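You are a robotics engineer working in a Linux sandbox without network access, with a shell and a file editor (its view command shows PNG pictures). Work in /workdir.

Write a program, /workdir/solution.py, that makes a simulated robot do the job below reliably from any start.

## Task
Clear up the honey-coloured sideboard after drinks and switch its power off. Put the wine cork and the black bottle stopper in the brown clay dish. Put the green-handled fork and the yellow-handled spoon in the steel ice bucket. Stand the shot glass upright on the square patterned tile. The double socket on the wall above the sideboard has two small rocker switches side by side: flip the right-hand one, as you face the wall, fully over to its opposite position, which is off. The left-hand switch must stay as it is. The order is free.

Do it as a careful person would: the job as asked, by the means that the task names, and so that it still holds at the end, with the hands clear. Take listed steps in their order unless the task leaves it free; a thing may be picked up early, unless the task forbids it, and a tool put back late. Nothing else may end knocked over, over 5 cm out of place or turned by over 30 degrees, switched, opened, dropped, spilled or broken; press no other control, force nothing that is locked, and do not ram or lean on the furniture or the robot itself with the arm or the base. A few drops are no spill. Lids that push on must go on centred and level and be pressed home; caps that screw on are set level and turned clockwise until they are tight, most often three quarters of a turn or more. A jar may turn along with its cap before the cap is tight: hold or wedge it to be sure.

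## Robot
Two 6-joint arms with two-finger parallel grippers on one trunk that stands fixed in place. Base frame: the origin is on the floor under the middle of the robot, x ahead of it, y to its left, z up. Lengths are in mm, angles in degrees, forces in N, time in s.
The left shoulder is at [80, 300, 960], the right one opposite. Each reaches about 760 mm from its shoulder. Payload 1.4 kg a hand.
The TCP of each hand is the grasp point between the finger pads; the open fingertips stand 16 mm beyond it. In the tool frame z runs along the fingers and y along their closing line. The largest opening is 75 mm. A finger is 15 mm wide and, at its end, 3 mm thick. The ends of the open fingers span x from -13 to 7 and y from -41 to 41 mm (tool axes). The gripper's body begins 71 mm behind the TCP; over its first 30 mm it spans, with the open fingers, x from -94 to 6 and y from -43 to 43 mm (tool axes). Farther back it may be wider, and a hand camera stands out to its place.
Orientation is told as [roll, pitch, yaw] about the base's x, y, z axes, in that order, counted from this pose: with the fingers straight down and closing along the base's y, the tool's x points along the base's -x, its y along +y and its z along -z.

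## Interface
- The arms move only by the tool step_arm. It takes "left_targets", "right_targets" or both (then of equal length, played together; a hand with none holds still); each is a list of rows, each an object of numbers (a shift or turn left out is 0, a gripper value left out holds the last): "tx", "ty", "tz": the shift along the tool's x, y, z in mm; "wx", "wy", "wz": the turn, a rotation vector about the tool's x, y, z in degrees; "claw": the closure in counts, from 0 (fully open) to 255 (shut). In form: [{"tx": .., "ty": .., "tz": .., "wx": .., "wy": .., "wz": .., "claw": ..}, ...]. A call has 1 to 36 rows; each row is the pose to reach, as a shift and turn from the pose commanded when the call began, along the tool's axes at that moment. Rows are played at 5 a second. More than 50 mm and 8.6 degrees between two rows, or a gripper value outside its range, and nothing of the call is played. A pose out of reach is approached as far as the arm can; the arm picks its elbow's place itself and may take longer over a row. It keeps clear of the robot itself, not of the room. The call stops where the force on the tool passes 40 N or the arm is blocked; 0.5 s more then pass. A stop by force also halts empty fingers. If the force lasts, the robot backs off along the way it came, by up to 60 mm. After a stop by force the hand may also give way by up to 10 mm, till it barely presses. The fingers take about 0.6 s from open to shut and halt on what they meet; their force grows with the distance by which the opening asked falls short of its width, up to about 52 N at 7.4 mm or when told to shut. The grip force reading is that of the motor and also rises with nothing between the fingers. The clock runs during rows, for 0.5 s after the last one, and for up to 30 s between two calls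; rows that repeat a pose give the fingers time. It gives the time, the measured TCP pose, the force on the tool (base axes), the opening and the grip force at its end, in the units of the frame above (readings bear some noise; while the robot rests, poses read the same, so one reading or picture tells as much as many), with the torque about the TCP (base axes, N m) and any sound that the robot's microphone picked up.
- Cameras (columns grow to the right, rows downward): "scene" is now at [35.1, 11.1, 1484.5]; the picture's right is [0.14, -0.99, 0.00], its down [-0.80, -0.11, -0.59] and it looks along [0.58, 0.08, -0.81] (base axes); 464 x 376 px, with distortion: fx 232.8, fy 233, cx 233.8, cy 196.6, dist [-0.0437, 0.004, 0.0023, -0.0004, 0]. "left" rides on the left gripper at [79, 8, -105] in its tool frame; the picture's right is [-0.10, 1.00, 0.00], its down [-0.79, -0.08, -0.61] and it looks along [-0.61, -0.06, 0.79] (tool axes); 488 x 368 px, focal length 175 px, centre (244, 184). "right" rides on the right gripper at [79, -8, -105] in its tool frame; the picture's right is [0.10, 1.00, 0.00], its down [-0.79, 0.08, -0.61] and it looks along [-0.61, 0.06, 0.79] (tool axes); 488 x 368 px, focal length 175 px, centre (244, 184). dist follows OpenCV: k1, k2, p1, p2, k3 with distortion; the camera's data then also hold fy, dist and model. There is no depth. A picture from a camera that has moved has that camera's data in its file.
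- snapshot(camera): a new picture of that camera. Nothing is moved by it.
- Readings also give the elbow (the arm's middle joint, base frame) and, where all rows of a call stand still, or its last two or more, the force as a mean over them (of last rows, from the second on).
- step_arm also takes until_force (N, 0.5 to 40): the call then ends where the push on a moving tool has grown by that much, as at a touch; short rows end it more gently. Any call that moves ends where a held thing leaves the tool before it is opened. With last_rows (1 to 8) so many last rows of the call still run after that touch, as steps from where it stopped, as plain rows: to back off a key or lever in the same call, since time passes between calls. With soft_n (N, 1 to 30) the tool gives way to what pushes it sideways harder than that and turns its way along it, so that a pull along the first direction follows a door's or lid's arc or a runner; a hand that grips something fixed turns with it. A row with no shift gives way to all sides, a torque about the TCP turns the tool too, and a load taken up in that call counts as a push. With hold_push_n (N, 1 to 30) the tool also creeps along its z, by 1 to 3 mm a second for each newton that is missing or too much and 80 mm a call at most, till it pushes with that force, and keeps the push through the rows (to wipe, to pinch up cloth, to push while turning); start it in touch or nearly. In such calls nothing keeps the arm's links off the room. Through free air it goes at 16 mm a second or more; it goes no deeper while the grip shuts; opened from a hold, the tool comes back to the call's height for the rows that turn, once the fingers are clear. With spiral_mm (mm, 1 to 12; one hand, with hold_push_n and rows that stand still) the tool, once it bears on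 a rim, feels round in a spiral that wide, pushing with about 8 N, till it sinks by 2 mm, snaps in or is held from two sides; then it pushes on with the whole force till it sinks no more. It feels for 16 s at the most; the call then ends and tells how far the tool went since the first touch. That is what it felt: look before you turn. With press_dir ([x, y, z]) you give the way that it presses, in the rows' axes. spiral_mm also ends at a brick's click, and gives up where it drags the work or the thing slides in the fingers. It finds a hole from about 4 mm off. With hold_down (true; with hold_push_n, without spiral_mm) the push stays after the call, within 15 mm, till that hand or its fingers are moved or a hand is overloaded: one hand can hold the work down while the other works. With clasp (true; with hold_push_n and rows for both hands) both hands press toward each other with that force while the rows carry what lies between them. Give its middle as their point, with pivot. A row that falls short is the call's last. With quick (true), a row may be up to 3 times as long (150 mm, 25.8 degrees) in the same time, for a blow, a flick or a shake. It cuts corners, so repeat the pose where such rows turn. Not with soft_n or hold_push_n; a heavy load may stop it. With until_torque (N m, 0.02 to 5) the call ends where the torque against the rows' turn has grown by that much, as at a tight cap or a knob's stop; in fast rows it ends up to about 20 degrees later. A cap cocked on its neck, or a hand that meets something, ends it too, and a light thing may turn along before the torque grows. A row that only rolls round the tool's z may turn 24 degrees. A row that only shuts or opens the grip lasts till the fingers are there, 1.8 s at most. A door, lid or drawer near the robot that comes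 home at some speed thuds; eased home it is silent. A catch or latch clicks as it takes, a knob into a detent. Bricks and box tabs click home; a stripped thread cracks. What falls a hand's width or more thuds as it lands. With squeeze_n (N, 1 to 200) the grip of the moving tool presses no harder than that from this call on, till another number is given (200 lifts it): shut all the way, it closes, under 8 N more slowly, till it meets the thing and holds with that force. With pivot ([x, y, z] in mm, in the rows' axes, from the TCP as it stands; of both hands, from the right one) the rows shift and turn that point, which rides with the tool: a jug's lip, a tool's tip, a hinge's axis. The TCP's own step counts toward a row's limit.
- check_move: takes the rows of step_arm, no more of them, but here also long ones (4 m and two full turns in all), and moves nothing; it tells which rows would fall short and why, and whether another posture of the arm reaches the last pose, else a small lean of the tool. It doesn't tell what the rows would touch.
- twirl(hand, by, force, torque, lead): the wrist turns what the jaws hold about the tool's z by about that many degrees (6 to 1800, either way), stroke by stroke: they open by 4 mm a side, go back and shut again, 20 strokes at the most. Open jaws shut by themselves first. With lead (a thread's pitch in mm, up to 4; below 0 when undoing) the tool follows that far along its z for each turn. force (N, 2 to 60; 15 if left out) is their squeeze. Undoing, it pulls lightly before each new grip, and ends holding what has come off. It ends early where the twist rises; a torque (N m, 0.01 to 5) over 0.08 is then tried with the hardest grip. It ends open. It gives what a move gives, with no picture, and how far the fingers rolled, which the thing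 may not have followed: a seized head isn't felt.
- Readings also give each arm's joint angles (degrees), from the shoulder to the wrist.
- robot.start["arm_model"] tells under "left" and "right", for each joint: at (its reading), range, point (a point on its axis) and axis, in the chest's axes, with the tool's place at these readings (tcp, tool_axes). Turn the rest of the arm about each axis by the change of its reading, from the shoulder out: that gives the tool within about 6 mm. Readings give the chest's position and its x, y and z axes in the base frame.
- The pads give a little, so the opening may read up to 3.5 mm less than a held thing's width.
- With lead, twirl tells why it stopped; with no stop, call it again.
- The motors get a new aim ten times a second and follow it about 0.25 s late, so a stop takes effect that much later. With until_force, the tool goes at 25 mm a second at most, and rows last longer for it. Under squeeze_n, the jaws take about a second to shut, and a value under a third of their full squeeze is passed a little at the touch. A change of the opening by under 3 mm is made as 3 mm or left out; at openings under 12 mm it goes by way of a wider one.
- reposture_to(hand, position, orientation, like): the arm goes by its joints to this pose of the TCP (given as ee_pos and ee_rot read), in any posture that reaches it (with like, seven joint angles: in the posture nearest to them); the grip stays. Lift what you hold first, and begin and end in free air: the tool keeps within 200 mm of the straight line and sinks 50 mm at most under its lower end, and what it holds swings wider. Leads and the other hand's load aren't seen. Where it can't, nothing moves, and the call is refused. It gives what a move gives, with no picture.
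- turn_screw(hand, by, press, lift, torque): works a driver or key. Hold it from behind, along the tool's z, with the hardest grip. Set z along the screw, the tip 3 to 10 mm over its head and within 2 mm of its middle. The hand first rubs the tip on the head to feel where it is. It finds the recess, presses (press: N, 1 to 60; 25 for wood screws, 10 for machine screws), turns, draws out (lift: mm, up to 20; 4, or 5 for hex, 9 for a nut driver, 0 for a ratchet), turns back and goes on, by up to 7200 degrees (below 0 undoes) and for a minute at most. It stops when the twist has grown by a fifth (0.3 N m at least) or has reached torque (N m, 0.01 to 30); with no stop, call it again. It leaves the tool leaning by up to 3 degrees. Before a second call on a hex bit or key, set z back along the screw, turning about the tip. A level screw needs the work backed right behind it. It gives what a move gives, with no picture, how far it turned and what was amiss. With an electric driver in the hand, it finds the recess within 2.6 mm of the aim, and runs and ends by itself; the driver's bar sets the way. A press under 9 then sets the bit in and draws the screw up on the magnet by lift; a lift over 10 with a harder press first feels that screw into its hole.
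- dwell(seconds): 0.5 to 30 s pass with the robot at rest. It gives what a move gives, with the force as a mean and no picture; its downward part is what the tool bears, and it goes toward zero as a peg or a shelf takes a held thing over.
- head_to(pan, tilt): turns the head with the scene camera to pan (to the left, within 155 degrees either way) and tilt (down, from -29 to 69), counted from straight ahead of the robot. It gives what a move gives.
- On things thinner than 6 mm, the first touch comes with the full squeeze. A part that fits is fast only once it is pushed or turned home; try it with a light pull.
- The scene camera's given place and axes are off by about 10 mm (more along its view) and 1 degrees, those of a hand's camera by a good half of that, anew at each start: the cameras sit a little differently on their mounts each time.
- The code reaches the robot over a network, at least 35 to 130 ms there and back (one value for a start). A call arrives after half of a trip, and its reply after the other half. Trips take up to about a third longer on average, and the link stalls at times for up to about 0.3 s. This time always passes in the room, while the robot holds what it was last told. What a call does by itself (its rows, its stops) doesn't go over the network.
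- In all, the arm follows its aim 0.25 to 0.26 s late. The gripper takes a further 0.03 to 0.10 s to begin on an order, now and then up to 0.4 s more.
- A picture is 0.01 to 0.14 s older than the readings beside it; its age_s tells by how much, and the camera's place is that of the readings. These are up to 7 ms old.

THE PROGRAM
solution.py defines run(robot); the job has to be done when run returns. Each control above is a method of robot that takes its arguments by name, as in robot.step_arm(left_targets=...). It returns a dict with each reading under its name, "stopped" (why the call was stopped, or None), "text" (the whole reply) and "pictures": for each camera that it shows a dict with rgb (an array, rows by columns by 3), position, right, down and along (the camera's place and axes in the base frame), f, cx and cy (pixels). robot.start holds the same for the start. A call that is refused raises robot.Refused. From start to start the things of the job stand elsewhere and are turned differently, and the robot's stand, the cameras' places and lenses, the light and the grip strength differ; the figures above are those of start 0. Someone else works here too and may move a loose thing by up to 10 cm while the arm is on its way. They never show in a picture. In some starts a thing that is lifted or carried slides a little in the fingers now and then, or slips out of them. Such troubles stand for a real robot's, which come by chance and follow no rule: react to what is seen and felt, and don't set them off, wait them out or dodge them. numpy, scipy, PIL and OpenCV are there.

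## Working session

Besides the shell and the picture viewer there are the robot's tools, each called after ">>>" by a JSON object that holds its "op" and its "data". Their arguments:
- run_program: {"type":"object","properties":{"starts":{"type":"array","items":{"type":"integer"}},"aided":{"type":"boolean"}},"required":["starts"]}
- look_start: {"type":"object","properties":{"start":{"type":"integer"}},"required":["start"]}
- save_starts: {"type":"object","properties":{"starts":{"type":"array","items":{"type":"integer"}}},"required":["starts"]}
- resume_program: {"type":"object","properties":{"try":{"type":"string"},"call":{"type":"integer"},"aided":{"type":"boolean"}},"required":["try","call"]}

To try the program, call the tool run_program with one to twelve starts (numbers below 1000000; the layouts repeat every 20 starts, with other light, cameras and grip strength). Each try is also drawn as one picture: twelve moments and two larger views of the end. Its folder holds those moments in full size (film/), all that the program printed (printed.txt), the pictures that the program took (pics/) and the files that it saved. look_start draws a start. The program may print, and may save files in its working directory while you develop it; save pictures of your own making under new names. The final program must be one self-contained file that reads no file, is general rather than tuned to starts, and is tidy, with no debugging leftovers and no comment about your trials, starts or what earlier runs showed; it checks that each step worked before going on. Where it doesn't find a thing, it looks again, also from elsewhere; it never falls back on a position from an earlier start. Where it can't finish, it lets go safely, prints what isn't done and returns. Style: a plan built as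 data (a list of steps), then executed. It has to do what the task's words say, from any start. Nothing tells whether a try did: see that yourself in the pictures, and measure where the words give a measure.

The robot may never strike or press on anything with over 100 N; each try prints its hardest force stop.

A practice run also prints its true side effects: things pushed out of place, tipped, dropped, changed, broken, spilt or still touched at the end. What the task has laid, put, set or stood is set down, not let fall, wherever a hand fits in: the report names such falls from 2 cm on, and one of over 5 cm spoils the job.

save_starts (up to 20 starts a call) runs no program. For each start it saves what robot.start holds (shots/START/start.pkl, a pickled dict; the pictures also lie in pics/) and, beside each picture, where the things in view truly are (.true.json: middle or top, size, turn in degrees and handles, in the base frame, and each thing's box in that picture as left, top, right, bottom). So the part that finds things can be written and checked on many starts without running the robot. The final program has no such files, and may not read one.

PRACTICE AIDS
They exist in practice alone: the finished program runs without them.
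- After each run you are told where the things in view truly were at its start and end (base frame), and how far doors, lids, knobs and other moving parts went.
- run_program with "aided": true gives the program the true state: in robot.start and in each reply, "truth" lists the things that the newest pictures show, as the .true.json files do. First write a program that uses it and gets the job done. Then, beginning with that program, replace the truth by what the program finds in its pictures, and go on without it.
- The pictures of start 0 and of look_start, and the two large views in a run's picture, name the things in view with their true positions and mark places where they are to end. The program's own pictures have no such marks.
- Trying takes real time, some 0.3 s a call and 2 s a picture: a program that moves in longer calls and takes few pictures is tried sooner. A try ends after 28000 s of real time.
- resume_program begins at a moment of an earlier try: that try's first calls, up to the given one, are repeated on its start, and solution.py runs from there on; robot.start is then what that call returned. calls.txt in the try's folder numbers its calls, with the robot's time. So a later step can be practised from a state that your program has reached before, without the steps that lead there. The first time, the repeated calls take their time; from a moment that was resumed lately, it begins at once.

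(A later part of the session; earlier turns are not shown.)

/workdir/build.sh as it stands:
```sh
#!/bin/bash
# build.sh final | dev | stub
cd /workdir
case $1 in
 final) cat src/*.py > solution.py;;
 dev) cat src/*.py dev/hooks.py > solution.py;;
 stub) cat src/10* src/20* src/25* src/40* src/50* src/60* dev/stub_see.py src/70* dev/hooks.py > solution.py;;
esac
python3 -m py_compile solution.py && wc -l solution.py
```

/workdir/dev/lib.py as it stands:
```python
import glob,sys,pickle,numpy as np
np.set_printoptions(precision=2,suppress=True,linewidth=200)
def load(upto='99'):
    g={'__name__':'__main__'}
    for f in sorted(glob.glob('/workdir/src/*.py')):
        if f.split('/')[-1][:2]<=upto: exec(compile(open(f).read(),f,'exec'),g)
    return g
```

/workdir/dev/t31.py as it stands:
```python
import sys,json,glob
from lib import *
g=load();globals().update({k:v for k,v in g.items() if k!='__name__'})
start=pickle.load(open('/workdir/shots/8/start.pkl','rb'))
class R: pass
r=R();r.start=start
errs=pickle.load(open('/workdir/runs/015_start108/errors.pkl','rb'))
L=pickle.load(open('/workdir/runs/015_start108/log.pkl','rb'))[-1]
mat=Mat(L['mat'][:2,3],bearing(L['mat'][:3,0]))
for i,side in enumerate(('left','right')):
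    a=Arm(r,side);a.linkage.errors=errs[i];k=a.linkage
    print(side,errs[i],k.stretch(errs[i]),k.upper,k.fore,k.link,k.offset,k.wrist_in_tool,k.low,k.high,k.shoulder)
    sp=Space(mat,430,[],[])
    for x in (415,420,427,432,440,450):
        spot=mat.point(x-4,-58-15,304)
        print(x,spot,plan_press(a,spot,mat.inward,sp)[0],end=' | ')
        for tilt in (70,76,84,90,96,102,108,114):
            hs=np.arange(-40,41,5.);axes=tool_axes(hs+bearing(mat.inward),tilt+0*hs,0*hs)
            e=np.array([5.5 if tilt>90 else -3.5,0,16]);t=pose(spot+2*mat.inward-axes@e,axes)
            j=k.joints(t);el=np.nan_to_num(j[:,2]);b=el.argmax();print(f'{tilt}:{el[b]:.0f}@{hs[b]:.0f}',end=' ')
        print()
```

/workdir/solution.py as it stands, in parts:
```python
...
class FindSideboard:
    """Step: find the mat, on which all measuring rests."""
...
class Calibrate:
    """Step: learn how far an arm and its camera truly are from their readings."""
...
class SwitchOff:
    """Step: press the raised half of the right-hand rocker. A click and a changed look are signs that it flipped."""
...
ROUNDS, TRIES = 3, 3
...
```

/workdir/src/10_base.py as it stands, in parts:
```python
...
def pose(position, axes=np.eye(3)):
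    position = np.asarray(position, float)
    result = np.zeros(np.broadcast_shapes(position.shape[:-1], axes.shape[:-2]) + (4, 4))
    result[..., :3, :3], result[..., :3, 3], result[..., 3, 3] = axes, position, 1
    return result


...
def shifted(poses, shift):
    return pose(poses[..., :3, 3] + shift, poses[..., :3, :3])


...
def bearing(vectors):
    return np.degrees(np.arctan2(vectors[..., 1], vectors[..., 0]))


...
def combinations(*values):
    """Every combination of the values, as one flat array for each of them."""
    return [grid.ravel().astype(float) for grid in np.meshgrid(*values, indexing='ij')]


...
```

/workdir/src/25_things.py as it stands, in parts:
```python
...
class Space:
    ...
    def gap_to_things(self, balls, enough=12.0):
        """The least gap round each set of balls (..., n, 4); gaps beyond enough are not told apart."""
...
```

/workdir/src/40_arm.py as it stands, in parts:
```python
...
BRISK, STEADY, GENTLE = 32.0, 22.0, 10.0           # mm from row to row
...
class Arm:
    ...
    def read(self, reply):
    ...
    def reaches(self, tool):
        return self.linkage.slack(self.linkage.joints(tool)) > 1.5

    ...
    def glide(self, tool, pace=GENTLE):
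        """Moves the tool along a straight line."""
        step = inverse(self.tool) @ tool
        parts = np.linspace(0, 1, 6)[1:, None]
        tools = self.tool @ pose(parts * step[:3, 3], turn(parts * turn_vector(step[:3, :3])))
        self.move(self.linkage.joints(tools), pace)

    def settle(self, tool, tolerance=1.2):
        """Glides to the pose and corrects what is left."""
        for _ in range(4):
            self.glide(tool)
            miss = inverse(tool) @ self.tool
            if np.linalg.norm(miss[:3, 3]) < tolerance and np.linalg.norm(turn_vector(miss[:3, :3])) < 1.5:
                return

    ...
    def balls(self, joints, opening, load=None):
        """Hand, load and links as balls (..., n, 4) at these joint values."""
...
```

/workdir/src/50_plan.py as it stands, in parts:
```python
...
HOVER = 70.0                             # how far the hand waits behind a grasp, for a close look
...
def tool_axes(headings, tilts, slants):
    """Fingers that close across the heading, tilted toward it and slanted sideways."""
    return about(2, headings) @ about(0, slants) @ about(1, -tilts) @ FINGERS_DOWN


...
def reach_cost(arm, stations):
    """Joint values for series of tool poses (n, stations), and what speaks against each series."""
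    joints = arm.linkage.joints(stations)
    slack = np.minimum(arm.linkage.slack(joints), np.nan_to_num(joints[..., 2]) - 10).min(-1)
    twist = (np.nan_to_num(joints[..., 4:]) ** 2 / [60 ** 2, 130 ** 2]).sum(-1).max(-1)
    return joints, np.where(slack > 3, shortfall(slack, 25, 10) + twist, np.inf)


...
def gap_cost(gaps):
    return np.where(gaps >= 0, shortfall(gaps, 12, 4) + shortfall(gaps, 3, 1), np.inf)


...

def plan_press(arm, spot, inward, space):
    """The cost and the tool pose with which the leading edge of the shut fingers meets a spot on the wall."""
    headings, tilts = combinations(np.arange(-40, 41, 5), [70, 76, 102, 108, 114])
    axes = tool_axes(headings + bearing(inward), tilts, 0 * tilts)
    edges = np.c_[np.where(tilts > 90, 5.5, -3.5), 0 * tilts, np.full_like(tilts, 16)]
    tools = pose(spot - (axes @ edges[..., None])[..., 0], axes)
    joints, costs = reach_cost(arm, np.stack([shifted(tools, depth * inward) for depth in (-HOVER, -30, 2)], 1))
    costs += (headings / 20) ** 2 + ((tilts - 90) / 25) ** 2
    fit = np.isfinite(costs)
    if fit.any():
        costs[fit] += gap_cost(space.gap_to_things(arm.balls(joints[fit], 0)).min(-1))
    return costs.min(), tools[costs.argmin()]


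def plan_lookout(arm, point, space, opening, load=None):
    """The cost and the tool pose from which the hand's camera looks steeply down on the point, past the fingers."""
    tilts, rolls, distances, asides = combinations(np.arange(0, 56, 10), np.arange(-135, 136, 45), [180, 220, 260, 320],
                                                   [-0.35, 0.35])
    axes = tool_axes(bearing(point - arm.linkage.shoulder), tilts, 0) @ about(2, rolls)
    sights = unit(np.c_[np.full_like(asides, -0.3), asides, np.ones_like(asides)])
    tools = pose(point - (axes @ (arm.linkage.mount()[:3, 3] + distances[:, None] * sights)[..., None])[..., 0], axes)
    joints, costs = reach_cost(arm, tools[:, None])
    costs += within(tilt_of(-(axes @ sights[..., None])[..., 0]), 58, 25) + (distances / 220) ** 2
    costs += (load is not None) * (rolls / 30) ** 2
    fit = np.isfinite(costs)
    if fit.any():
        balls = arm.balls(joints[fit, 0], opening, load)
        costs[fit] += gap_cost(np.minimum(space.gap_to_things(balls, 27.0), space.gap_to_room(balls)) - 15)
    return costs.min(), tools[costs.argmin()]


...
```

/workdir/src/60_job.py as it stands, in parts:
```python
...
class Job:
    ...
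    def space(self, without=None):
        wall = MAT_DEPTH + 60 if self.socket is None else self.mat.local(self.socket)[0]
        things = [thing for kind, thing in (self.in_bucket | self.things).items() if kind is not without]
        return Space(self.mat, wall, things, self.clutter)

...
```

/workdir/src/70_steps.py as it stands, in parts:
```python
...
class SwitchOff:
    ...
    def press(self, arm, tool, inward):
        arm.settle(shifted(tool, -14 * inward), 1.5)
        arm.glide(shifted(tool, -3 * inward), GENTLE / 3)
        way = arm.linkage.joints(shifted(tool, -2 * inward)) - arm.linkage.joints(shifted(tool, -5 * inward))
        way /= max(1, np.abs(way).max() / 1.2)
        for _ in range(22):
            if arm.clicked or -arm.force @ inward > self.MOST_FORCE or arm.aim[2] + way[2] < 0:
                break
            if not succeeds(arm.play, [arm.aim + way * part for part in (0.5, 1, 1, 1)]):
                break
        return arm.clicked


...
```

```bash
cd /workdir; python3 - <<'E'
import re
p='src/50_plan.py';s=open(p).read()
old=s[s.index('def plan_press'):s.index('def plan_lookout')]
new='''def plan_press(arm, spot, inward, space):
    """The cost and the tool pose with which the leading edge of the shut fingers meets a spot on the wall.

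    A spot that seems a little too far is dear but allowed, as it may prove nearer from close by.
    """
    headings, tilts, lacks = combinations(np.arange(-40, 41, 5), [70, 76, 102, 108, 114], np.arange(0, 29, 4))
    axes = tool_axes(headings + bearing(inward), tilts, 0 * tilts)
    edges = np.c_[np.where(tilts > 90, 5.5, -3.5), 0 * tilts, np.full_like(tilts, 16)]
    tools = pose(spot - (axes @ edges[..., None])[..., 0], axes)
    stations = np.stack([shifted(tools, depth * inward) for depth in (-HOVER, -30, 2 - lacks[:, None])], 1)
    joints, costs = reach_cost(arm, stations)
    costs += (headings / 20) ** 2 + ((tilts - 90) / 25) ** 2 + 5 * lacks
    fit = np.isfinite(costs)
    if fit.any():
        costs[fit] += gap_cost(space.gap_to_things(arm.balls(joints[fit], 0)).min(-1))
    return costs.min(), tools[costs.argmin()]


'''
s=s.replace(old,new);open(p,'w').write(s)
p='src/70_steps.py';s=open(p).read()
old=s[s.index("        arm.settle(shifted(tool, -14 * inward), 1.5)"):s.index("        way /= max")]
new='''        arm.settle(shifted(tool, -14 * inward), 1.5)
        gap = next((gap for gap in (2, 4, 6, 9) if arm.reaches(shifted(tool, -gap * inward))), 12)
        arm.glide(shifted(tool, -(gap + 1) * inward), GENTLE / 3)
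        way = np.subtract(*arm.linkage.joints(shifted(tool, -np.c_[[gap, gap + 3]] * inward)))
'''
s=s.replace(old,new);open(p,'w').write(s)
E
cd dev; export OMP_NUM_THREADS=1 OPENBLAS_NUM_THREADS=1; python3 t31.py | tail -6; cd ..; cat src/25_things.py src/30_see.py
```

```text
415 [ 811.43 -158.88 1067.  ] 0.3899261787514807 | 70:0@-40 76:0@-40 84:0@-40 90:17@10 96:27@10 102:33@10 108:35@10 114:34@10 
420 [ 816.43 -158.85 1067.  ] 0.7861578529829467 | 70:0@-40 76:0@-40 84:0@-40 90:7@10 96:22@10 102:29@10 108:31@10 114:30@10 
427 [ 823.43 -158.82 1067.  ] 1.7082973502585088 | 70:0@-40 76:0@-40 84:0@-40 90:0@-40 96:12@10 102:22@10 108:25@10 114:24@10 
432 [ 828.43 -158.8  1067.  ] 3.0626184960091667 | 70:0@-40 76:0@-40 84:0@-40 90:0@-40 96:0@-40 102:16@10 108:20@10 114:18@10 
440 [ 836.43 -158.76 1067.  ] 25.140006694146017 | 70:0@-40 76:0@-40 84:0@-40 90:0@-40 96:0@-40 102:0@-40 108:3@10 114:0@-40 
450 [ 846.43 -158.71 1067.  ] 83.93349422025013 | 70:0@-40 76:0@-40 84:0@-40 90:0@-40 96:0@-40 102:0@-40 108:0@-40 114:0@-40 


# ---------------------------------------------------------------- the things

class Kind:
    """The shape of a thing, as rings along its own z axis: place, half width and, if flat, half thickness.

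    tilts are the angles of that axis from the vertical at which the thing can rest, the usual one first.
    The fingers take it at one of the grip_places along the axis, at best the first, grip_depth beyond the TCP.
    """

    def __init__(self, name, rings, tilts=(0,), grip_places=(0,), grip_depth=0, square=False):
        self.name, self.tilts, self.grip_places, self.grip_depth = name, tilts, grip_places, grip_depth
        self.square, self.flat = square, len(rings[0]) == 3
        self.places, self.half_widths, half_thicknesses = np.array([(r[0], r[1], r[-1]) for r in rings], float).T
        outline = heading(np.arange(0, 360, 3.75))
        if square:
            outline /= np.abs(outline).max(1, keepdims=True)
        self.rings = outline * np.c_[half_thicknesses, self.half_widths, self.places][:, None]
        self.rings[..., 2] = self.places[:, None]
        skin = np.concatenate([np.linspace(a, b, int(np.abs(b - a).max() / 3) + 2).reshape(-1, 3)
                               for a, b in zip(self.rings, self.rings[1:])])
        self.surface = skin[np.unique(np.rint(skin / 3), axis=0, return_index=True)[1]]
        self.corners = self.rings[:, ::8].reshape(-1, 3)
        self.grip_width = 2 * np.interp(grip_places[0], self.places, self.half_widths)

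    def resting(self, spots, axes):
        """Poses with these axes in which the thing stands on the spots."""
        lowest = (axes[..., 2, :] @ self.corners.T).min(-1)
        return pose(spots - lowest[..., None] * UP, axes)


CORK = Kind('wine cork', [(-22, 0), (-22, 6), (-10, 11), (10, 11), (22, 6), (22, 0)], (90, 0), (0,), 7)
STOPPER = Kind('bottle stopper', [(-20, 0), (-20, 14), (-16, 17), (-10, 17), (-6, 10), (20, 8), (20, 0)],
               (0, 106), (10,), 7)
FORK = Kind('fork', [(-70, 5, 3), (-66, 7, 4.5), (14, 6.5, 4.5), (15, 3, 1.5), (34, 3, 1.5), (44, 11, 2), (70, 11, 2)],
            (90,), (-54, -62, -36, -16, 4), 11)
SPOON = Kind('spoon', [(-65, 5, 3), (-61, 7, 4.5), (13, 6.5, 4.5), (14, 3, 1.5), (29, 3, 1.5), (38, 12, 4),
                       (48, 14, 4.5), (58, 11, 4), (65, 3, 1.5)], (90,), (-50, -57, -34, -15, 4), 11)
GLASS = Kind('shot glass', [(-27.5, 0), (-27.5, 17), (27.5, 22)], (0, 85, 180), (5,), 2)
DISH = Kind('clay dish', [(0, 58), (31, 70), (33, 67), (5, 52)])
BUCKET = Kind('ice bucket', [(0, 40), (88, 52), (96, 70), (104, 54), (118, 57)])
TILE = Kind('tile', [(0, 45), (8, 45), (8, 0)], square=True)
KINDS = [DISH, BUCKET, TILE, STOPPER, FORK, SPOON, CORK, GLASS]
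FLOORS = {DISH: 6.0, BUCKET: 3.0, TILE: 8.0}       # height of the surface that takes other things


@dataclass(frozen=True)
class Thing:
    kind: Kind
    pose: np.ndarray
    exact: bool = False              # whether it was measured from close by

    @property
    def position(self):
        return self.pose[:3, 3]

    @property
    def axis(self):
        return self.pose[:3, 2]

    @property
    def standing(self):
        return abs(self.axis[2]) > 0.7

    def distance(self, other):
        """How far the ends of its axis lie from those of the other."""
        ends = [[0, 0, self.kind.places.min()], [0, 0, self.kind.places.max()]]
        own, others = carry(self.pose, ends), carry(other.pose, ends)
        return min(np.linalg.norm(own - others[::way], axis=1).max() for way in (1, -1)[:1 + (self.kind is CORK)])


# ---------------------------------------------------------------- free space

# Cuts through a finger: place along the tool's z, back edge along its x, and thickness.
FINGER = np.array([[16, -4, 3], [0, -15, 6], [-25, -42, 16], [-60, -85, 29], [-71, -94, 29]])


def hand_balls(opening):
    """The hand as balls (x, y, z, radius) in the tool frame, with more margin the farther from the fingertips."""
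    balls = []
    for z in (14.5, 10, 5, -1, -9, -20, -34, -52):
        back, thickness = (np.interp(-z, -FINGER[:, 0], column) for column in FINGER.T[1:])
        balls += [(x, side * (opening + thickness) / 2, z, thickness / 2 + (14.5 - z) / 15)
                  for x in np.linspace(back + thickness / 2, 6.5 - thickness / 2, 4) for side in (-1, 1)]
    balls += [(x, y, -86, 25) for x in (-79, -56, -32, -9) for y in (-28, 0, 28)]
    balls += [(-44, 0, -125, 45), (-44, 0, -166, 48), (79, 0, -105, 28), (50, 0, -122, 20), (20, 0, -138, 20)]
    return np.array(balls)


def placed_balls(poses, balls):
    centres = carry(poses, balls[:, :3])
    return np.concatenate([centres, np.broadcast_to(balls[:, 3:], centres.shape[:-1] + (1,))], -1)


def thing_balls(kind):
    """A thing as balls in its own frame."""
    places = np.linspace(kind.places.min() + 4, kind.places.max() - 4, 16 if kind.flat else 5)
    radii = np.maximum(np.interp(places, kind.places, kind.half_widths) - 4, 0)
    ways = heading(np.arange(90, 450, 180 if kind.flat else 45))
    return np.array([(x * radius, y * radius, z, 4) for z, radius in zip(places, radii) for x, y, _ in ways])


class Space:
    """What the arm has to keep clear of: the things, other objects on the mat, the sideboard and the wall."""

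    def __init__(self, mat, wall, things, clutter):
        self.mat, self.wall = mat, wall
        points = np.concatenate([np.zeros((0, 3)), *clutter, *[carry(t.pose, t.kind.surface) for t in things]])
        self.points = cKDTree(points, leafsize=32, balanced_tree=False)

    def gap_to_things(self, balls, enough=12.0):
        """The least gap round each set of balls (..., n, 4); gaps beyond enough are not told apart."""
        gaps = np.full(balls.shape[:-1], enough)
        for low, high in ((0, 8), (8, 30), (30, 65)):
            some = (balls[..., 3] > low) & (balls[..., 3] <= high)
            distances = self.points.query(balls[some][:, :3], distance_upper_bound=high + enough)[0]
            gaps[some] = np.minimum(distances - balls[some][:, 3], enough)
        return gaps.min(-1)

    def gap_to_room(self, balls):
        x, _, z = np.moveaxis(self.mat.local(balls[..., :3]), -1, 0)
        return (np.minimum(z, self.wall - x) - balls[..., 3]).min(-1)


# ---------------------------------------------------------------- finding the things

CLUTTER_HEIGHT = 260.0


def ramp(values, zero, one):
    return np.clip((values - zero) / (one - zero), 0, 1)


def likeness(colour, shade, red, yellow):
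    """How much pixels with these tints look like the colour, from 0 to 1."""
    dull = ramp(np.abs(red), 0.5, 0.3) * ramp(np.abs(yellow), 0.55, 0.35)
    if colour == 'clay':
        return ramp(red, 0.2, 0.42) * ramp(red - 0.75 * yellow, 0.05, 0.18) * ramp(shade, -0.15, -0.45)
    if colour == 'black':
        return ramp(shade, -0.55, -1.15) * dull
    if colour == 'mirror':
        glare = ramp(shade, 0.1, 0.3) * ramp(red + yellow, 0.05, -0.05)
        return ndimage.grey_closing(np.maximum(ramp(shade, -0.2, -0.9) * dull, 0.7 * glare), 3)
    if colour == 'cork':
        tan = ramp(red, 0.06, 0.16) * ramp(yellow, 0.04, 0.14) * ramp(red + yellow, 0.8, 0.6) * ramp(shade, -1.4, -1)
        return ndimage.grey_opening(tan, 3)
    if colour == 'green':
        return ramp(red, -0.08, -0.3)
    if colour == 'yellow':
        return ramp(yellow - 1.5 * red, 0.04, 0.18) * ramp(yellow, 0.2, 0.5) * ramp(red, -0.05, 0.08)
    if colour == 'steel':
        return ramp(np.hypot(shade / 3, np.hypot(red, np.minimum(yellow, 0))), 0.03, 0.09) * dull
    if colour == 'glaze':
        return ramp(red - 0.3 * yellow, 0.025, 0.07) * ramp(red + yellow, 0.45, 0.25) * ramp(shade, -1.2, -0.8)
    if colour == 'blue':
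        return ramp(shade + yellow, -0.2, -0.55) * dull
    if colour == 'clear':
        return ramp(shade, -0.7, -0.1)
    return ramp(shade, -0.05, -0.6)


def drum(low, high, low_radius, high_radius):
    ring = heading(np.arange(0, 360, 15.0))
    return np.r_[ring * low_radius + low * UP, ring * high_radius + high * UP]


def solid(kind, first, last):
    return kind.rings[first:last + 1, ::4].reshape(-1, 3)


# For each kind: the score it must reach, and its marks as colour, weight and the convex solids that have the colour.
LOOKS = {
    DISH: (0.4, [('clay', 1, [solid(DISH, 0, 2)])]),
    BUCKET: (0.3, [('mirror', 0.5, [drum(120, 121, 59, 59)]), ('edge', 0.5, [drum(120, 121, 59, 59)])]),
    TILE: (0.35, [('glaze', 0.7, [solid(TILE, 0, 1)]), ('blue', 0.3, [drum(8, 8, 15, 15)])]),
    STOPPER: (0.4, [('black', 1, [solid(STOPPER, 1, 4), solid(STOPPER, 4, 5)])]),
    FORK: (0.35, [('green', 0.75, [solid(FORK, 0, 2)]), ('steel', 0.25, [solid(FORK, 2, 4), solid(FORK, 4, 6)])]),
    SPOON: (0.35, [('yellow', 0.75, [solid(SPOON, 0, 2)]), ('steel', 0.25, [solid(SPOON, 2, 4), solid(SPOON, 4, 8)])]),
    CORK: (0.4, [('cork', 1, [solid(CORK, 1, 4)])]),
    GLASS: (0.3, [('dark walls', 0.55, [drum(-18, 27.5, 18, 22)]), ('clear', 0.2, [drum(-5, 12, 10, 10)]),
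                  ('edge', 0.25, [drum(27, 27.5, 22, 22)])]),
}


def main_mark(kind):
    points = np.concatenate(LOOKS[kind][1][0][2])
    return (points.min(0) + points.max(0)) / 2


def body(thing):
    """The thing as convex solids."""
    if thing.kind is BUCKET:
        return [carry(thing.pose, drum(0, 117, 40, 58))]
    return [carry(thing.pose, points) for _, _, solids in LOOKS[thing.kind][1] for points in solids]


def turned(thing, angle):
    """The thing turned about the vertical through its main mark."""
    mark = carry(thing.pose, [main_mark(thing.kind)])[0]
    return Thing(thing.kind, pose(mark, about(2, angle)) @ pose(-mark) @ thing.pose)


def outline(view, solids):
    """Points round the silhouette of the solids, and for each the outward direction in the picture."""
    hulls = [points[cv2.convexHull(view.project(points).astype(np.float32), returnPoints=False)[:, 0]]
             for points in solids]
    polygons = [view.project(hull) for hull in hulls]
    lengths = [np.r_[0, np.cumsum(np.linalg.norm(np.roll(p, -1, 0) - p, axis=1))] for p in polygons]
    spacing, points, ways = sum(length[-1] for length in lengths) / 48 + 1e-6, [], []
    for hull, length, polygon in zip(hulls, lengths, polygons):
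        places = np.arange(spacing / 2, length[-1], spacing)
        places = places + spacing * np.array([[0], [-0.3], [0.3]])
        on, before, after = np.dstack([np.interp(places, length[:-1], column, period=length[-1]) for column in hull.T])
        free = [all(other is polygon or cv2.pointPolygonTest(other.astype(np.float32), pixel, True) < -0.5
                    for other in polygons) for pixel in view.project(on).tolist()]
        points.append(on[free])
        ways.append(unit(view.project(after) - view.project(before))[free][:, ::-1] * [1, -1])
    return np.concatenate(points), np.concatenate(ways)


def silhouette(view, solids, margin=0):
    """The pixels that the convex solids cover."""
    mask = np.zeros(view.hidden.shape, np.uint8)
    for points in solids:
        pixels = view.project(points[(points - view.eye) @ view.pose[:3, 2] > 0])
        if len(pixels):
            cv2.fillConvexPoly(mask, cv2.convexHull(np.rint(np.clip(pixels, -3000, 3000)).astype(np.int32)), 1)
    return cv2.dilate(mask, np.ones((2 * margin + 1,) * 2, np.uint8)) > 0


def hide_hand(view, tool, opening, load):
    solids = [box([-94, 6], [-50, 50], [-160, -60])]
    for side in (-1, 1):
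        cuts = [box([back, 7], side * (opening / 2 + np.array([0, thickness])), [z]) for z, back, thickness in FINGER]
        solids += [np.r_[near, far] for near, far in zip(cuts, cuts[1:])]
    if load:
        solids += body(load)
    view.hidden |= silhouette(view, [carry(tool, points) for points in solids], 3)


def hide_arm(view, bones, tool):
    joints = np.r_[bones, carry(tool, [[-44, 0, -160]])][:, None] + box(*[[-40, 40]] * 3)
    camera = carry(tool, np.r_[box([66, 92], [-20, 20], [-120, -90]), [[-15, 0, -150]]])
    view.hidden |= silhouette(view, [camera, *np.concatenate([joints[:-1], joints[1:]], 1)], 6)


def leaning_poses(kind):
    """The poses in which a piece of cutlery can lean in the bucket, head down."""
    around, across = combinations(np.arange(0, 360, 7.5), np.arange(120, 241, 15))
    heads, spans = 32 * heading(around + across), 32 * heading(around + across) - 49 * heading(around)
    leans = np.degrees(np.arcsin(np.linalg.norm(spans, axis=1) / np.ptp(kind.places)))
    axes = about(2, bearing(spans)) @ about(1, 180 - leans)
    return pose(heads + FLOORS[BUCKET] * UP - axes[..., 2] * kind.places.max(), axes)


def floor_under(position, kind, things):
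    """The height on which a thing at this position rests."""
    for holder, radius in ((DISH, 55), (TILE, 45)):
        if kind not in FLOORS and holder in things and apart(things[holder].position, position) < radius:
            return TOP + FLOORS[holder]
    return TOP


class Sight:
    """Finds things in one view by how well their outlines part their own colours from the surroundings."""

    CELL = 4.0

    def __init__(self, view, mat, mirages=()):
        self.view, self.mat, self.mirages, self.maps, self.clear = view, mat, mirages, {}, ~view.hidden
        smooth = cv2.GaussianBlur(view.rgb, (0, 0), 0.7)
        self.tints = np.moveaxis(tints(smooth), -1, 0)
        bare, size = looks_like_mat(smooth) & self.clear, int(100 * view.focal[0] / max(view.eye[2] - TOP, 150))
        lighting, cover = (ndimage.uniform_filter(part, size) for part in (self.tints[0] * bare, 1.0 * bare))
        self.tints[0] -= lighting / (cover + 0.05)
        self.cells = mat.point(*np.meshgrid(np.arange(-30, MAT_DEPTH + 60, self.CELL),
                                            np.arange(-120, MAT_LENGTH, self.CELL), indexing='ij'))

    def map(self, colour):
        if colour not in self.maps:
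            self.maps[colour] = cv2.GaussianBlur(likeness(colour, *self.tints).astype(np.float32), (0, 0), 0.6)
        return self.maps[colour]

    def scores(self, thing, shifts, blur):
        """For each shift of the thing: the evidence along its outline, and the share of that which is in view."""
        view, evidence, share = self.view, 0, 0
        reach = max(1.4, blur * view.focal[0] / np.linalg.norm(thing.position - view.eye))
        for colour, weight, solids in LOOKS[thing.kind][1]:
            points, outward = outline(view, [carry(thing.pose, points) for points in solids])
            if not len(points):
                continue
            pixels, step = view.project(points + shifts[:, None]), reach * outward
            if colour == 'edge':
                across, along = (np.abs(sample(self.tints[0], pixels + way) - sample(self.tints[0], pixels - way))
                                 for way in (step, step[:, ::-1] * [1, -1]))
                signs = (across - along) / (across + along + 0.2)
            else:
                signs = sample(self.map(colour), pixels - step) - sample(self.map(colour), pixels + step)
            if colour == 'dark walls':
                upward = unit(np.diff(view.project(carry(thing.pose, [-UP, UP])), axis=0))[0]
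                signs *= 1.75 - 1.5 * (outward @ upward) ** 2
            shown = view.shows(pixels - step) & view.shows(pixels + step)
            evidence, share = evidence + weight * (signs * shown).mean(1), share + weight * shown.mean(1)
        return evidence + 0 * shifts[:, 0], share + 0 * shifts[:, 0]

    def best_near(self, things, span, step, blur):
        """The best of the things, each tried at shifts up to the span: score, share in view and thing."""
        shifts = box(*[np.arange(-span, span + 0.01, step)] * 2, [0])
        best = (-np.inf,)
        for thing in things:
            evidence, share = self.scores(thing, shifts, blur)
            i = evidence.argmax()
            if evidence[i] > best[0]:
                best = evidence[i], share[i], Thing(thing.kind, shifted(thing.pose, shifts[i]))
        return best[0] / max(best[1], 0.1), best[1], best[2]

    def refine(self, thing, span=15):
        for span, step, blur, angle in ((span, 3, 3.5, 6), (3, 1, 1.5, 2), (1, 0.5, 0, 0.7)):
            angles = [0] if thing.standing and not thing.kind.square else angle * np.arange(-2, 3)
            score, share, thing = self.best_near([turned(thing, angle) for angle in angles], span, step, blur)
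        return score, share, thing

    def likely_spots(self, kind):
        """The few points where the kind's main colour stands out most."""
        height = carry(kind.resting(np.zeros(3), about(1, kind.tilts[0])), [main_mark(kind)])[0, 2]
        pixels = self.view.project(self.cells + height * UP)
        shown = self.view.shows(pixels)
        flat = sample(self.map(LOOKS[kind][1][0][0]), pixels) * shown
        size = (0.5 * kind.half_widths.max() + 3) / self.CELL
        peaks = ndimage.gaussian_filter(flat, size) - ndimage.gaussian_filter(flat, 2.2 * size)
        peaks = (peaks * (peaks == ndimage.maximum_filter(peaks, 9)) * shown * self.plausibility(self.cells)).ravel()
        order = np.argsort(-peaks)[:10]
        return self.cells.reshape(-1, 3)[order[peaks[order] > max(0.03, 0.25 * peaks.max())]] + height * UP

    def plausibility(self, points):
        """Sightings count less off the mat and out of the arms' reach."""
        reach = np.hypot(points[..., 0], np.maximum(np.abs(points[..., 1]) - 300, 0))
        return (0.5 + 0.5 * ramp(self.mat.border_distance(points), -15, 5)) * (0.5 + 0.5 * ramp(reach, 800, 750))

    def fits_at(self, kind, spot, things):
        """For each way in which the kind can rest, its best fit near the spot: score, share in view and thing."""
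        floor = floor_under(spot, kind, things)
        for tilt in kind.tilts:
            yaws = np.arange(0, 90, 15) if kind.square else [0] if tilt % 180 == 0 else np.arange(0, 360, 15)
            axes = about(2, np.array(yaws, float)) @ about(1, tilt)
            poses = kind.resting((spot - axes @ main_mark(kind)) * [1, 1, 0] + floor * UP, axes)
            rough = self.best_near([Thing(kind, p) for p in poses], 16, 4, 3.5)[2]
            score, share, thing = self.refine(rough, 6)
            if kind.flat and self.is_reversed(thing, things.get(kind)):
                score, share, thing = self.refine(turned(thing, 180), 3)
            yield score * (1 if tilt == kind.tilts[0] else 0.8) * self.plausibility(thing.position), share, thing

    def is_reversed(self, piece, last):
        """Whether the head of a piece of cutlery is at the other end: not on bare mat, and else as it was last."""
        head = piece.kind.surface[piece.kind.surface[:, 2] > 20] * [0, 0.7, 1]
        pixels = self.view.project(carry(np.array([piece.pose, turned(piece, 180).pose]), head))
        bare = ((1 - sample(self.map('steel'), pixels)) * self.view.shows(pixels)).mean(1)
        return bare[0] - bare[1] > (0.2 * piece.axis @ last.axis if last else 0)

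    def find(self, kind, things):
        """The best fit of the kind anywhere in the view, or None; the place where it was last seen is favoured."""
        spots, fits, last = list(self.likely_spots(kind)), [], things.get(kind)
        if last and self.share(last) > 0.3:
            mark = carry(last.pose, [main_mark(kind)])[0]
            spots = [mark] + [spot for spot in spots if np.linalg.norm(spot - mark) > 10]
        for spot in spots:
            for score, share, thing in self.fits_at(kind, spot, things):
                if last and thing.distance(last) < 10:
                    score *= 1.25
                refuted = any(other.kind is kind and thing.distance(other) < 15 for other in self.mirages)
                if score >= LOOKS[kind][0] and share > 0.45 and not refuted and not clashes(thing, things):
                    fits.append((score * min(share, 0.8), thing))
        return max(fits, key=lambda fit: fit[0])[1] if fits else None

    def follow(self, thing):
        """The thing measured anew close to where it is thought to be, or None."""
        if self.share(thing) > 0.3:
            score, share, thing = self.refine(thing)
            return thing if score >= 0.85 * LOOKS[thing.kind][0] and share > 0.4 else None

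    def share(self, thing):
        return self.scores(thing, np.zeros((1, 3)), 0)[1][0]

    def shows_well(self, thing):
        """Whether the view is a close one from well above the thing."""
        way = self.view.eye - carry(thing.pose, [main_mark(thing.kind)])[0]
        return np.linalg.norm(way) < 400 and unit(way)[2] > 0.48 and self.share(thing) > 0.7

    def measure(self, things, sought=(), followed=()):
        """The things that this view shows: the sought kinds anywhere, the others near where they were."""
        seen = {}
        for kind in KINDS:
            known = things | seen
            if kind is GLASS and DISH in known:
                self.view.hidden |= silhouette(self.view, body(known[DISH]), 1)
            thing = None
            if kind in sought:
                thing = self.find(kind, known)
            elif kind in things and (kind in followed or self.shows_well(things[kind])):
                thing = self.follow(things[kind])
            if thing:
                seen[kind] = thing
            if kind not in (DISH, TILE) and (thing or (kind in things and kind not in sought)):
                self.view.hidden |= silhouette(self.view, body(thing or things[kind]))
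        return seen

    def cutlery_in(self, bucket):
        """The pieces of cutlery whose handles show in the bucket's opening, each in the pose that covers it best."""
        view, pieces = self.view, {}
        opening = silhouette(view, [carry(bucket.pose, drum(116, 117, 50, 50))]) & self.clear
        pixel_area = (np.linalg.norm(bucket.position + 117 * UP - view.eye) / view.focal[0]) ** 2
        for kind in (FORK, SPOON):
            handle = self.map(LOOKS[kind][1][0][0])
            if (handle[opening] > 0.6).sum() * pixel_area > 120:
                poses = shifted(leaning_poses(kind), bucket.position)
                pixels = view.project(carry(poses, box([0], [-4, 0, 4], np.arange(kind.places.min() + 2, 12, 4))))
                pieces[kind] = Thing(kind, poses[sample((handle - 0.3) * opening, pixels).sum(1).argmax()])
        return pieces

    def find_clutter(self, things):
        """Columns of points over each group of large objects on the mat that are not among the things."""
        pixels = self.view.project(self.cells)
        shade, red, yellow = (sample(tint, pixels) for tint in self.tints)
        explained = silhouette(self.view, [carry(thing.pose, thing.kind.corners) for thing in things.values()])
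        counted = self.view.shows(pixels) & (self.mat.border_distance(self.cells) > 4) & ~sample(explained, pixels)
        foreign = counted & ((shade > 0.25) | (shade < -0.7) | (np.abs(red) > 0.075) | (np.abs(yellow) > 0.14))
        area, filled = (ndimage.uniform_filter(1.0 * mask, 19) for mask in (counted, foreign))
        large = foreign & ndimage.maximum_filter((area > 0.65) & (filled > 0.8 * area), 23)
        labels, count = ndimage.label(ndimage.maximum_filter(large, 21))
        groups = []
        for label in range(1, count + 1):
            hull = cv2.convexHull(np.argwhere(large & (labels == label))[:, ::-1].astype(np.int32))
            base = self.cells[::3, ::3][cv2.fillConvexPoly(np.zeros(labels.shape), hull, 1)[::3, ::3] > 0]
            groups.append(np.concatenate([base + height * UP for height in np.linspace(0, CLUTTER_HEIGHT, 11)]))
        return groups


def clashes(thing, things):
    """Whether the thing would be where the bucket stands, or one holder in another."""
    return any(apart(other.position, thing.position) < (85 if thing.kind in FLOORS else 45)
               for kind, other in things.items()
               if kind is not thing.kind and (kind is BUCKET or (kind in FLOORS and thing.kind in FLOORS)))
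```

```bash
cd /workdir; ./build.sh dev; cat >> solution.py <<'E'
PLAN=[FindSideboard(), Calibrate(0), Calibrate(1), SwitchOff()];ROUNDS=1;TRIES=2
E
```

```text
1975 solution.py
```

>>> {"op": "run_program", "data": {"starts": [108,128,130], "aided": true}}

```text
start 108: the program ran to its end; ended at 132 s after 70 calls; force stops 0; side effects: none; picture: runs/016_start108/film.png
truly, at the start (base frame, mm): wine cork middle [550.0, -70.0, 774.0], turned 0.0 degrees; clay cazuela middle [690.0, -30.0, 780.0], turned 0.0 degrees; bottle stopper middle [550.0, 20.0, 783.0], turned 0.0 degrees; tapas fork middle [510.0, 110.0, 767.0], turned 90.0 degrees; ice bucket middle [670.0, 170.0, 822.0], turned 0.0 degrees; coffee spoon middle [530.0, 200.0, 767.0], turned 90.0 degrees; shot glass middle [530.0, 290.0, 791.0], turned 0.0 degrees; tile coaster middle [650.0, 340.0, 767.0], turned 0.0 degrees; fourth socket switch middle [829.0, -165.0, 1067.0], turned to 7.0 degrees (shut -7.0, open 7.0); third socket switch middle [829.0, -135.0, 1067.0], turned to -7.0 degrees (shut -7.0, open 7.0); green table protector middle [576.0, 505.0, 761.0], turned 0.0 degrees; bar drawer middle [558.0, 430.0, 623.0], slid to 0.0 (shut 0.0, open 291.0); picnic drawer middle [558.0, 20.0, 623.0], slid to 0.0 (shut 0.0, open 291.0)
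truly, at the end (base frame, mm): wine cork middle [550.0, -70.0, 774.0], turned 0.0 degrees; clay cazuela middle [690.0, -30.0, 780.0], turned 0.0 degrees; bottle stopper middle [550.0, 20.0, 783.0], turned 0.0 degrees; tapas fork middle [510.0, 110.0, 767.0], turned 90.0 degrees; ice bucket middle [670.0, 170.0, 822.0], turned 0.0 degrees; coffee spoon middle [530.0, 200.0, 767.0], turned 90.0 degrees; shot glass middle [530.0, 290.0, 791.0], turned 0.0 degrees; tile coaster middle [650.0, 340.0, 767.0], turned 0.0 degrees; fourth socket switch middle [829.0, -165.0, 1067.0], turned to -7.0 degrees (shut -7.0, open 7.0); third socket switch middle [829.0, -135.0, 1067.0], turned to -7.0 degrees (shut -7.0, open 7.0)
truly, parts that move: fourth socket switch turns from -7 (shut) to 7 (open) degrees: 7 at the start, -7 to 7 on the way, -7 at the end; third socket switch turns from -7 (shut) to 7 (open) degrees: -7 at the start, -7 to -7 on the way, -7 at the end; bar drawer slides from 0 (shut) to 291 (open) mm: 0 at the start, 0 to 0 on the way, 0 at the end; picnic drawer slides from 0 (shut) to 291 (open) mm: 0 at the start, 0 to 0 on the way, 0 at the end
131 end t 131.7 cpu 16

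start 128: the program ran to its end; ended at 124 s after 65 calls; force stops 0; side effects: none; picture: runs/016_start128/film.png
truly, at the start (base frame, mm): wine cork middle [550.0, -70.0, 774.0], turned 0.0 degrees; clay cazuela middle [690.0, -30.0, 780.0], turned 0.0 degrees; bottle stopper middle [550.0, 20.0, 783.0], turned 0.0 degrees; tapas fork middle [510.0, 110.0, 767.0], turned 90.0 degrees; ice bucket middle [670.0, 170.0, 822.0], turned 0.0 degrees; coffee spoon middle [530.0, 200.0, 767.0], turned 90.0 degrees; shot glass middle [530.0, 290.0, 791.0], turned 0.0 degrees; tile coaster middle [650.0, 340.0, 767.0], turned 0.0 degrees; third socket switch middle [829.0, -135.0, 1067.0], turned to -7.0 degrees (shut -7.0, open 7.0); green table protector middle [576.0, 505.0, 761.0], turned 0.0 degrees; bar drawer middle [558.0, 430.0, 623.0], slid to 0.0 (shut 0.0, open 291.0); picnic drawer middle [558.0, 20.0, 623.0], slid to 0.0 (shut 0.0, open 291.0)
truly, at the end (base frame, mm): wine cork middle [550.0, -70.0, 774.0], turned 0.0 degrees; clay cazuela middle [690.0, -30.0, 780.0], turned 0.0 degrees; bottle stopper middle [550.0, 20.0, 783.0], turned 0.0 degrees; tapas fork middle [510.0, 110.0, 767.0], turned 90.0 degrees; ice bucket middle [670.0, 170.0, 822.0], turned 0.0 degrees; coffee spoon middle [530.0, 200.0, 767.0], turned 90.0 degrees; shot glass middle [530.0, 290.0, 791.0], turned 0.0 degrees; tile coaster middle [650.0, 340.0, 767.0], turned 0.0 degrees; fourth socket switch middle [829.0, -165.0, 1067.0], turned to -6.9 degrees (shut -7.0, open 7.0); third socket switch middle [829.0, -135.0, 1067.0], turned to -7.0 degrees (shut -7.0, open 7.0)
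truly, parts that move: third socket switch turns from -7 (shut) to 7 (open) degrees: -7 at the start, -7 to -7 on the way, -7 at the end; bar drawer slides from 0 (shut) to 291 (open) mm: 0 at the start, 0 to 0 on the way, 0 at the end; picnic drawer slides from 0 (shut) to 291 (open) mm: 0 at the start, 0 to 0 on the way, 0 at the end; fourth socket switch turns from -7 (shut) to 7 (open) degrees: 7 at the start, -7 to 7 on the way, -6.9 at the end
123 end t 123.8 cpu 14

start 130: the program ran to its end; ended at 122 s after 65 calls; force stops 0; side effects: none; picture: runs/016_start130/film.png
truly, at the start (base frame, mm): wine cork middle [474.0, -6.0, 774.0], turned 93.0 degrees; clay cazuela middle [690.0, -50.0, 780.0], turned 0.0 degrees; bottle stopper middle [579.0, 7.0, 783.0], turned 109.0 degrees; tapas fork middle [510.0, 90.0, 767.0], turned 90.0 degrees; ice bucket middle [677.0, 137.0, 822.0], turned 53.0 degrees; coffee spoon middle [530.0, 180.0, 767.0], turned 90.0 degrees; shot glass middle [530.0, 270.0, 791.0], turned 0.0 degrees; tile coaster middle [650.0, 320.0, 767.0], turned 0.0 degrees; fourth socket switch middle [829.0, -315.0, 1067.0], turned to 7.0 degrees (shut -7.0, open 7.0); third socket switch middle [829.0, -285.0, 1067.0], turned to -7.0 degrees (shut -7.0, open 7.0); green table protector middle [576.0, 485.0, 761.0], turned 0.0 degrees; bar drawer middle [558.0, 280.0, 623.0], slid to 0.0 (shut 0.0, open 291.0); picnic drawer middle [558.0, -130.0, 623.0], slid to 0.0 (shut 0.0, open 291.0); red painted cup middle [695.0, 610.0, 813.0], turned 0.0 degrees
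truly, at the end (base frame, mm): wine cork middle [474.0, -6.0, 774.0], turned 93.0 degrees; clay cazuela middle [690.0, -50.0, 780.0], turned 0.0 degrees; bottle stopper middle [579.0, 7.0, 783.0], turned 109.0 degrees; tapas fork middle [510.0, 90.0, 767.0], turned 90.0 degrees; ice bucket middle [677.0, 137.0, 822.0], turned 53.0 degrees; coffee spoon middle [530.0, 180.0, 767.0], turned 90.0 degrees; shot glass middle [530.0, 270.0, 791.0], turned 0.0 degrees; tile coaster middle [650.0, 320.0, 767.0], turned 0.0 degrees; fourth socket switch middle [829.0, -315.0, 1067.0], turned to -7.0 degrees (shut -7.0, open 7.0); third socket switch middle [829.0, -285.0, 1067.0], turned to -7.0 degrees (shut -7.0, open 7.0)
truly, parts that move: fourth socket switch turns from -7 (shut) to 7 (open) degrees: 7 at the start, -7 to 7 on the way, -7 at the end; third socket switch turns from -7 (shut) to 7 (open) degrees: -7 at the start, -7 to -7 on the way, -7 at the end; bar drawer slides from 0 (shut) to 291 (open) mm: 0 at the start, 0 to 0 on the way, 0 at the end; picnic drawer slides from 0 (shut) to 291 (open) mm: 0 at the start, 0 to 0 on the way, 0 at the end
122 end t 122.2 cpu 15
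```

```bash
cd /workdir; ./build.sh final; cp solution.py sol_v2.py; cat dev/sh.py; grep -B3 -A14 "glass" runs/007_start2/debug.txt | tail -50 | cut -c1-170
```

```text
1885 solution.py
# sh.py cols run:idx,idx ... -> view/m.png, with truth (cyan) and the believed load (magenta)
from seetest import *
ims=[]
for a in sys.argv[2:]:
    r,ii=a.split(':');E=list(entries([r.replace('s','_start')]))
    for i in map(int,ii.split(',')):
        e=E[i];v,mat=mkview(e);L=[Thing(BY[e['load'][0]],e['tool']@e['load'][1])] if e['load'] else []
        im=draw(v,L+[Thing(BY[k],p) for k,p in e.get('seen',{}).items()])
        if e['side']=='scene':
            c=v.project(mat.point(170,300)).astype(int);im=draw(v,L+[Thing(BY[k],p) for k,p in e.get('seen',{}).items()],z=2)[max(c[1]-85,0)*2:(c[1]+65)*2,max(c[0]-120,0)*2:(c[0]+120)*2]
        ims.append(label(im[:330],e['id']))
montage(ims,int(sys.argv[1]),'/workdir/view/m.png')
688 lookout [455.  -77.2 763. ]
  691 #79 right  MISSING shot glass in: spoon fork
691 lookout [455.1 112.8 763. ]
  694 #80 right tile 2,1 MISSING shot glass in: spoon fork
694 lookout [455.2 302.8 763. ]
  708 #81 left  MISSING shot glass in: spoon fork
708 lookout [ 604.9 -267.2  763. ]
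  721 #82 right dish 0,-2 | pper 1,-1 | cork -0,-1 MISSING shot glass in: spoon fork
721 lookout [605.  -77.2 763. ]
  724 #83 right cket 6,-3 MISSING shot glass in: spoon fork
724 lookout [605.1 112.8 763. ]
  740 #84 left  MISSING shot glass in: spoon fork
740 lookout [605.2 302.8 763. ]
  749 #85 left tile 1,4 MISSING shot glass in: spoon fork
Setback: the shot glass is not in sight
752 survey
  761 #86 scene dish 1,-1 | cket -2,-4 | tile 4,-4 | pper 2,-4 | cork 4,-7 MISSING shot glass in: spoon fork
761 lookout [525.1 201.8 771. ]
  768 #87 left tile 1,3 MISSING shot glass in: spoon fork
768 lookout [ 454.9 -267.2  763. ]
  778 #88 right dish 0,3 | pper 3,-0 | cork 2,-0 MISSING shot glass in: spoon fork
778 lookout [455.  -77.2 763. ]
  782 #89 right  MISSING shot glass in: spoon fork
782 lookout [455.1 112.8 763. ]
  785 #90 right tile 2,1 MISSING shot glass in: spoon fork
785 lookout [455.2 302.8 763. ]
  799 #91 left  MISSING shot glass in: spoon fork
799 lookout [ 604.9 -267.2  763. ]
  812 #92 right dish 1,-1 | pper 1,-1 | cork 0,-0 MISSING shot glass in: spoon fork
812 lookout [605.  -77.2 763. ]
  816 #93 right cket 5,-4 MISSING shot glass in: spoon fork
816 lookout [605.1 112.8 763. ]
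  832 #94 left lass 6,4  in: spoon fork
Setback: no way to take the shot glass
836 survey
  842 #95 scene dish 1,-1 | cket -2,-4 | tile 4,-4 | pper 2,-4 | cork 4,-7 MISSING shot glass in: spoon fork
Setback: no way to take the shot glass
842 survey
  842 #96 scene dish 1,-1 | cket -2,-4 | tile 4,-4 | pper 2,-4 | cork 3,-7 MISSING shot glass in: spoon fork
Setback: no way to take the shot glass
842 survey
  842 #97 scene dish 1,-1 | cket -2,-4 | tile 4,-4 | pper 2,-4 | cork 3,-7 MISSING shot glass in: spoon fork
Setback: no way to take the shot glass
842 survey
  842 #98 scene dish 1,-1 | cket -2,-4 | tile 4,-4 | pper 2,-5 | cork 4,-7 MISSING shot glass in: spoon fork
Setback: no way to take the shot glass
842 survey
  842 #99 scene dish 1,-1 | cket -2,-4 | tile 4,-4 | pper 2,-4 | cork 3,-7 | lass -98,503  in: spoon fork
Not done: put the shot glass on the tile
end t 842.0 cpu 111
```

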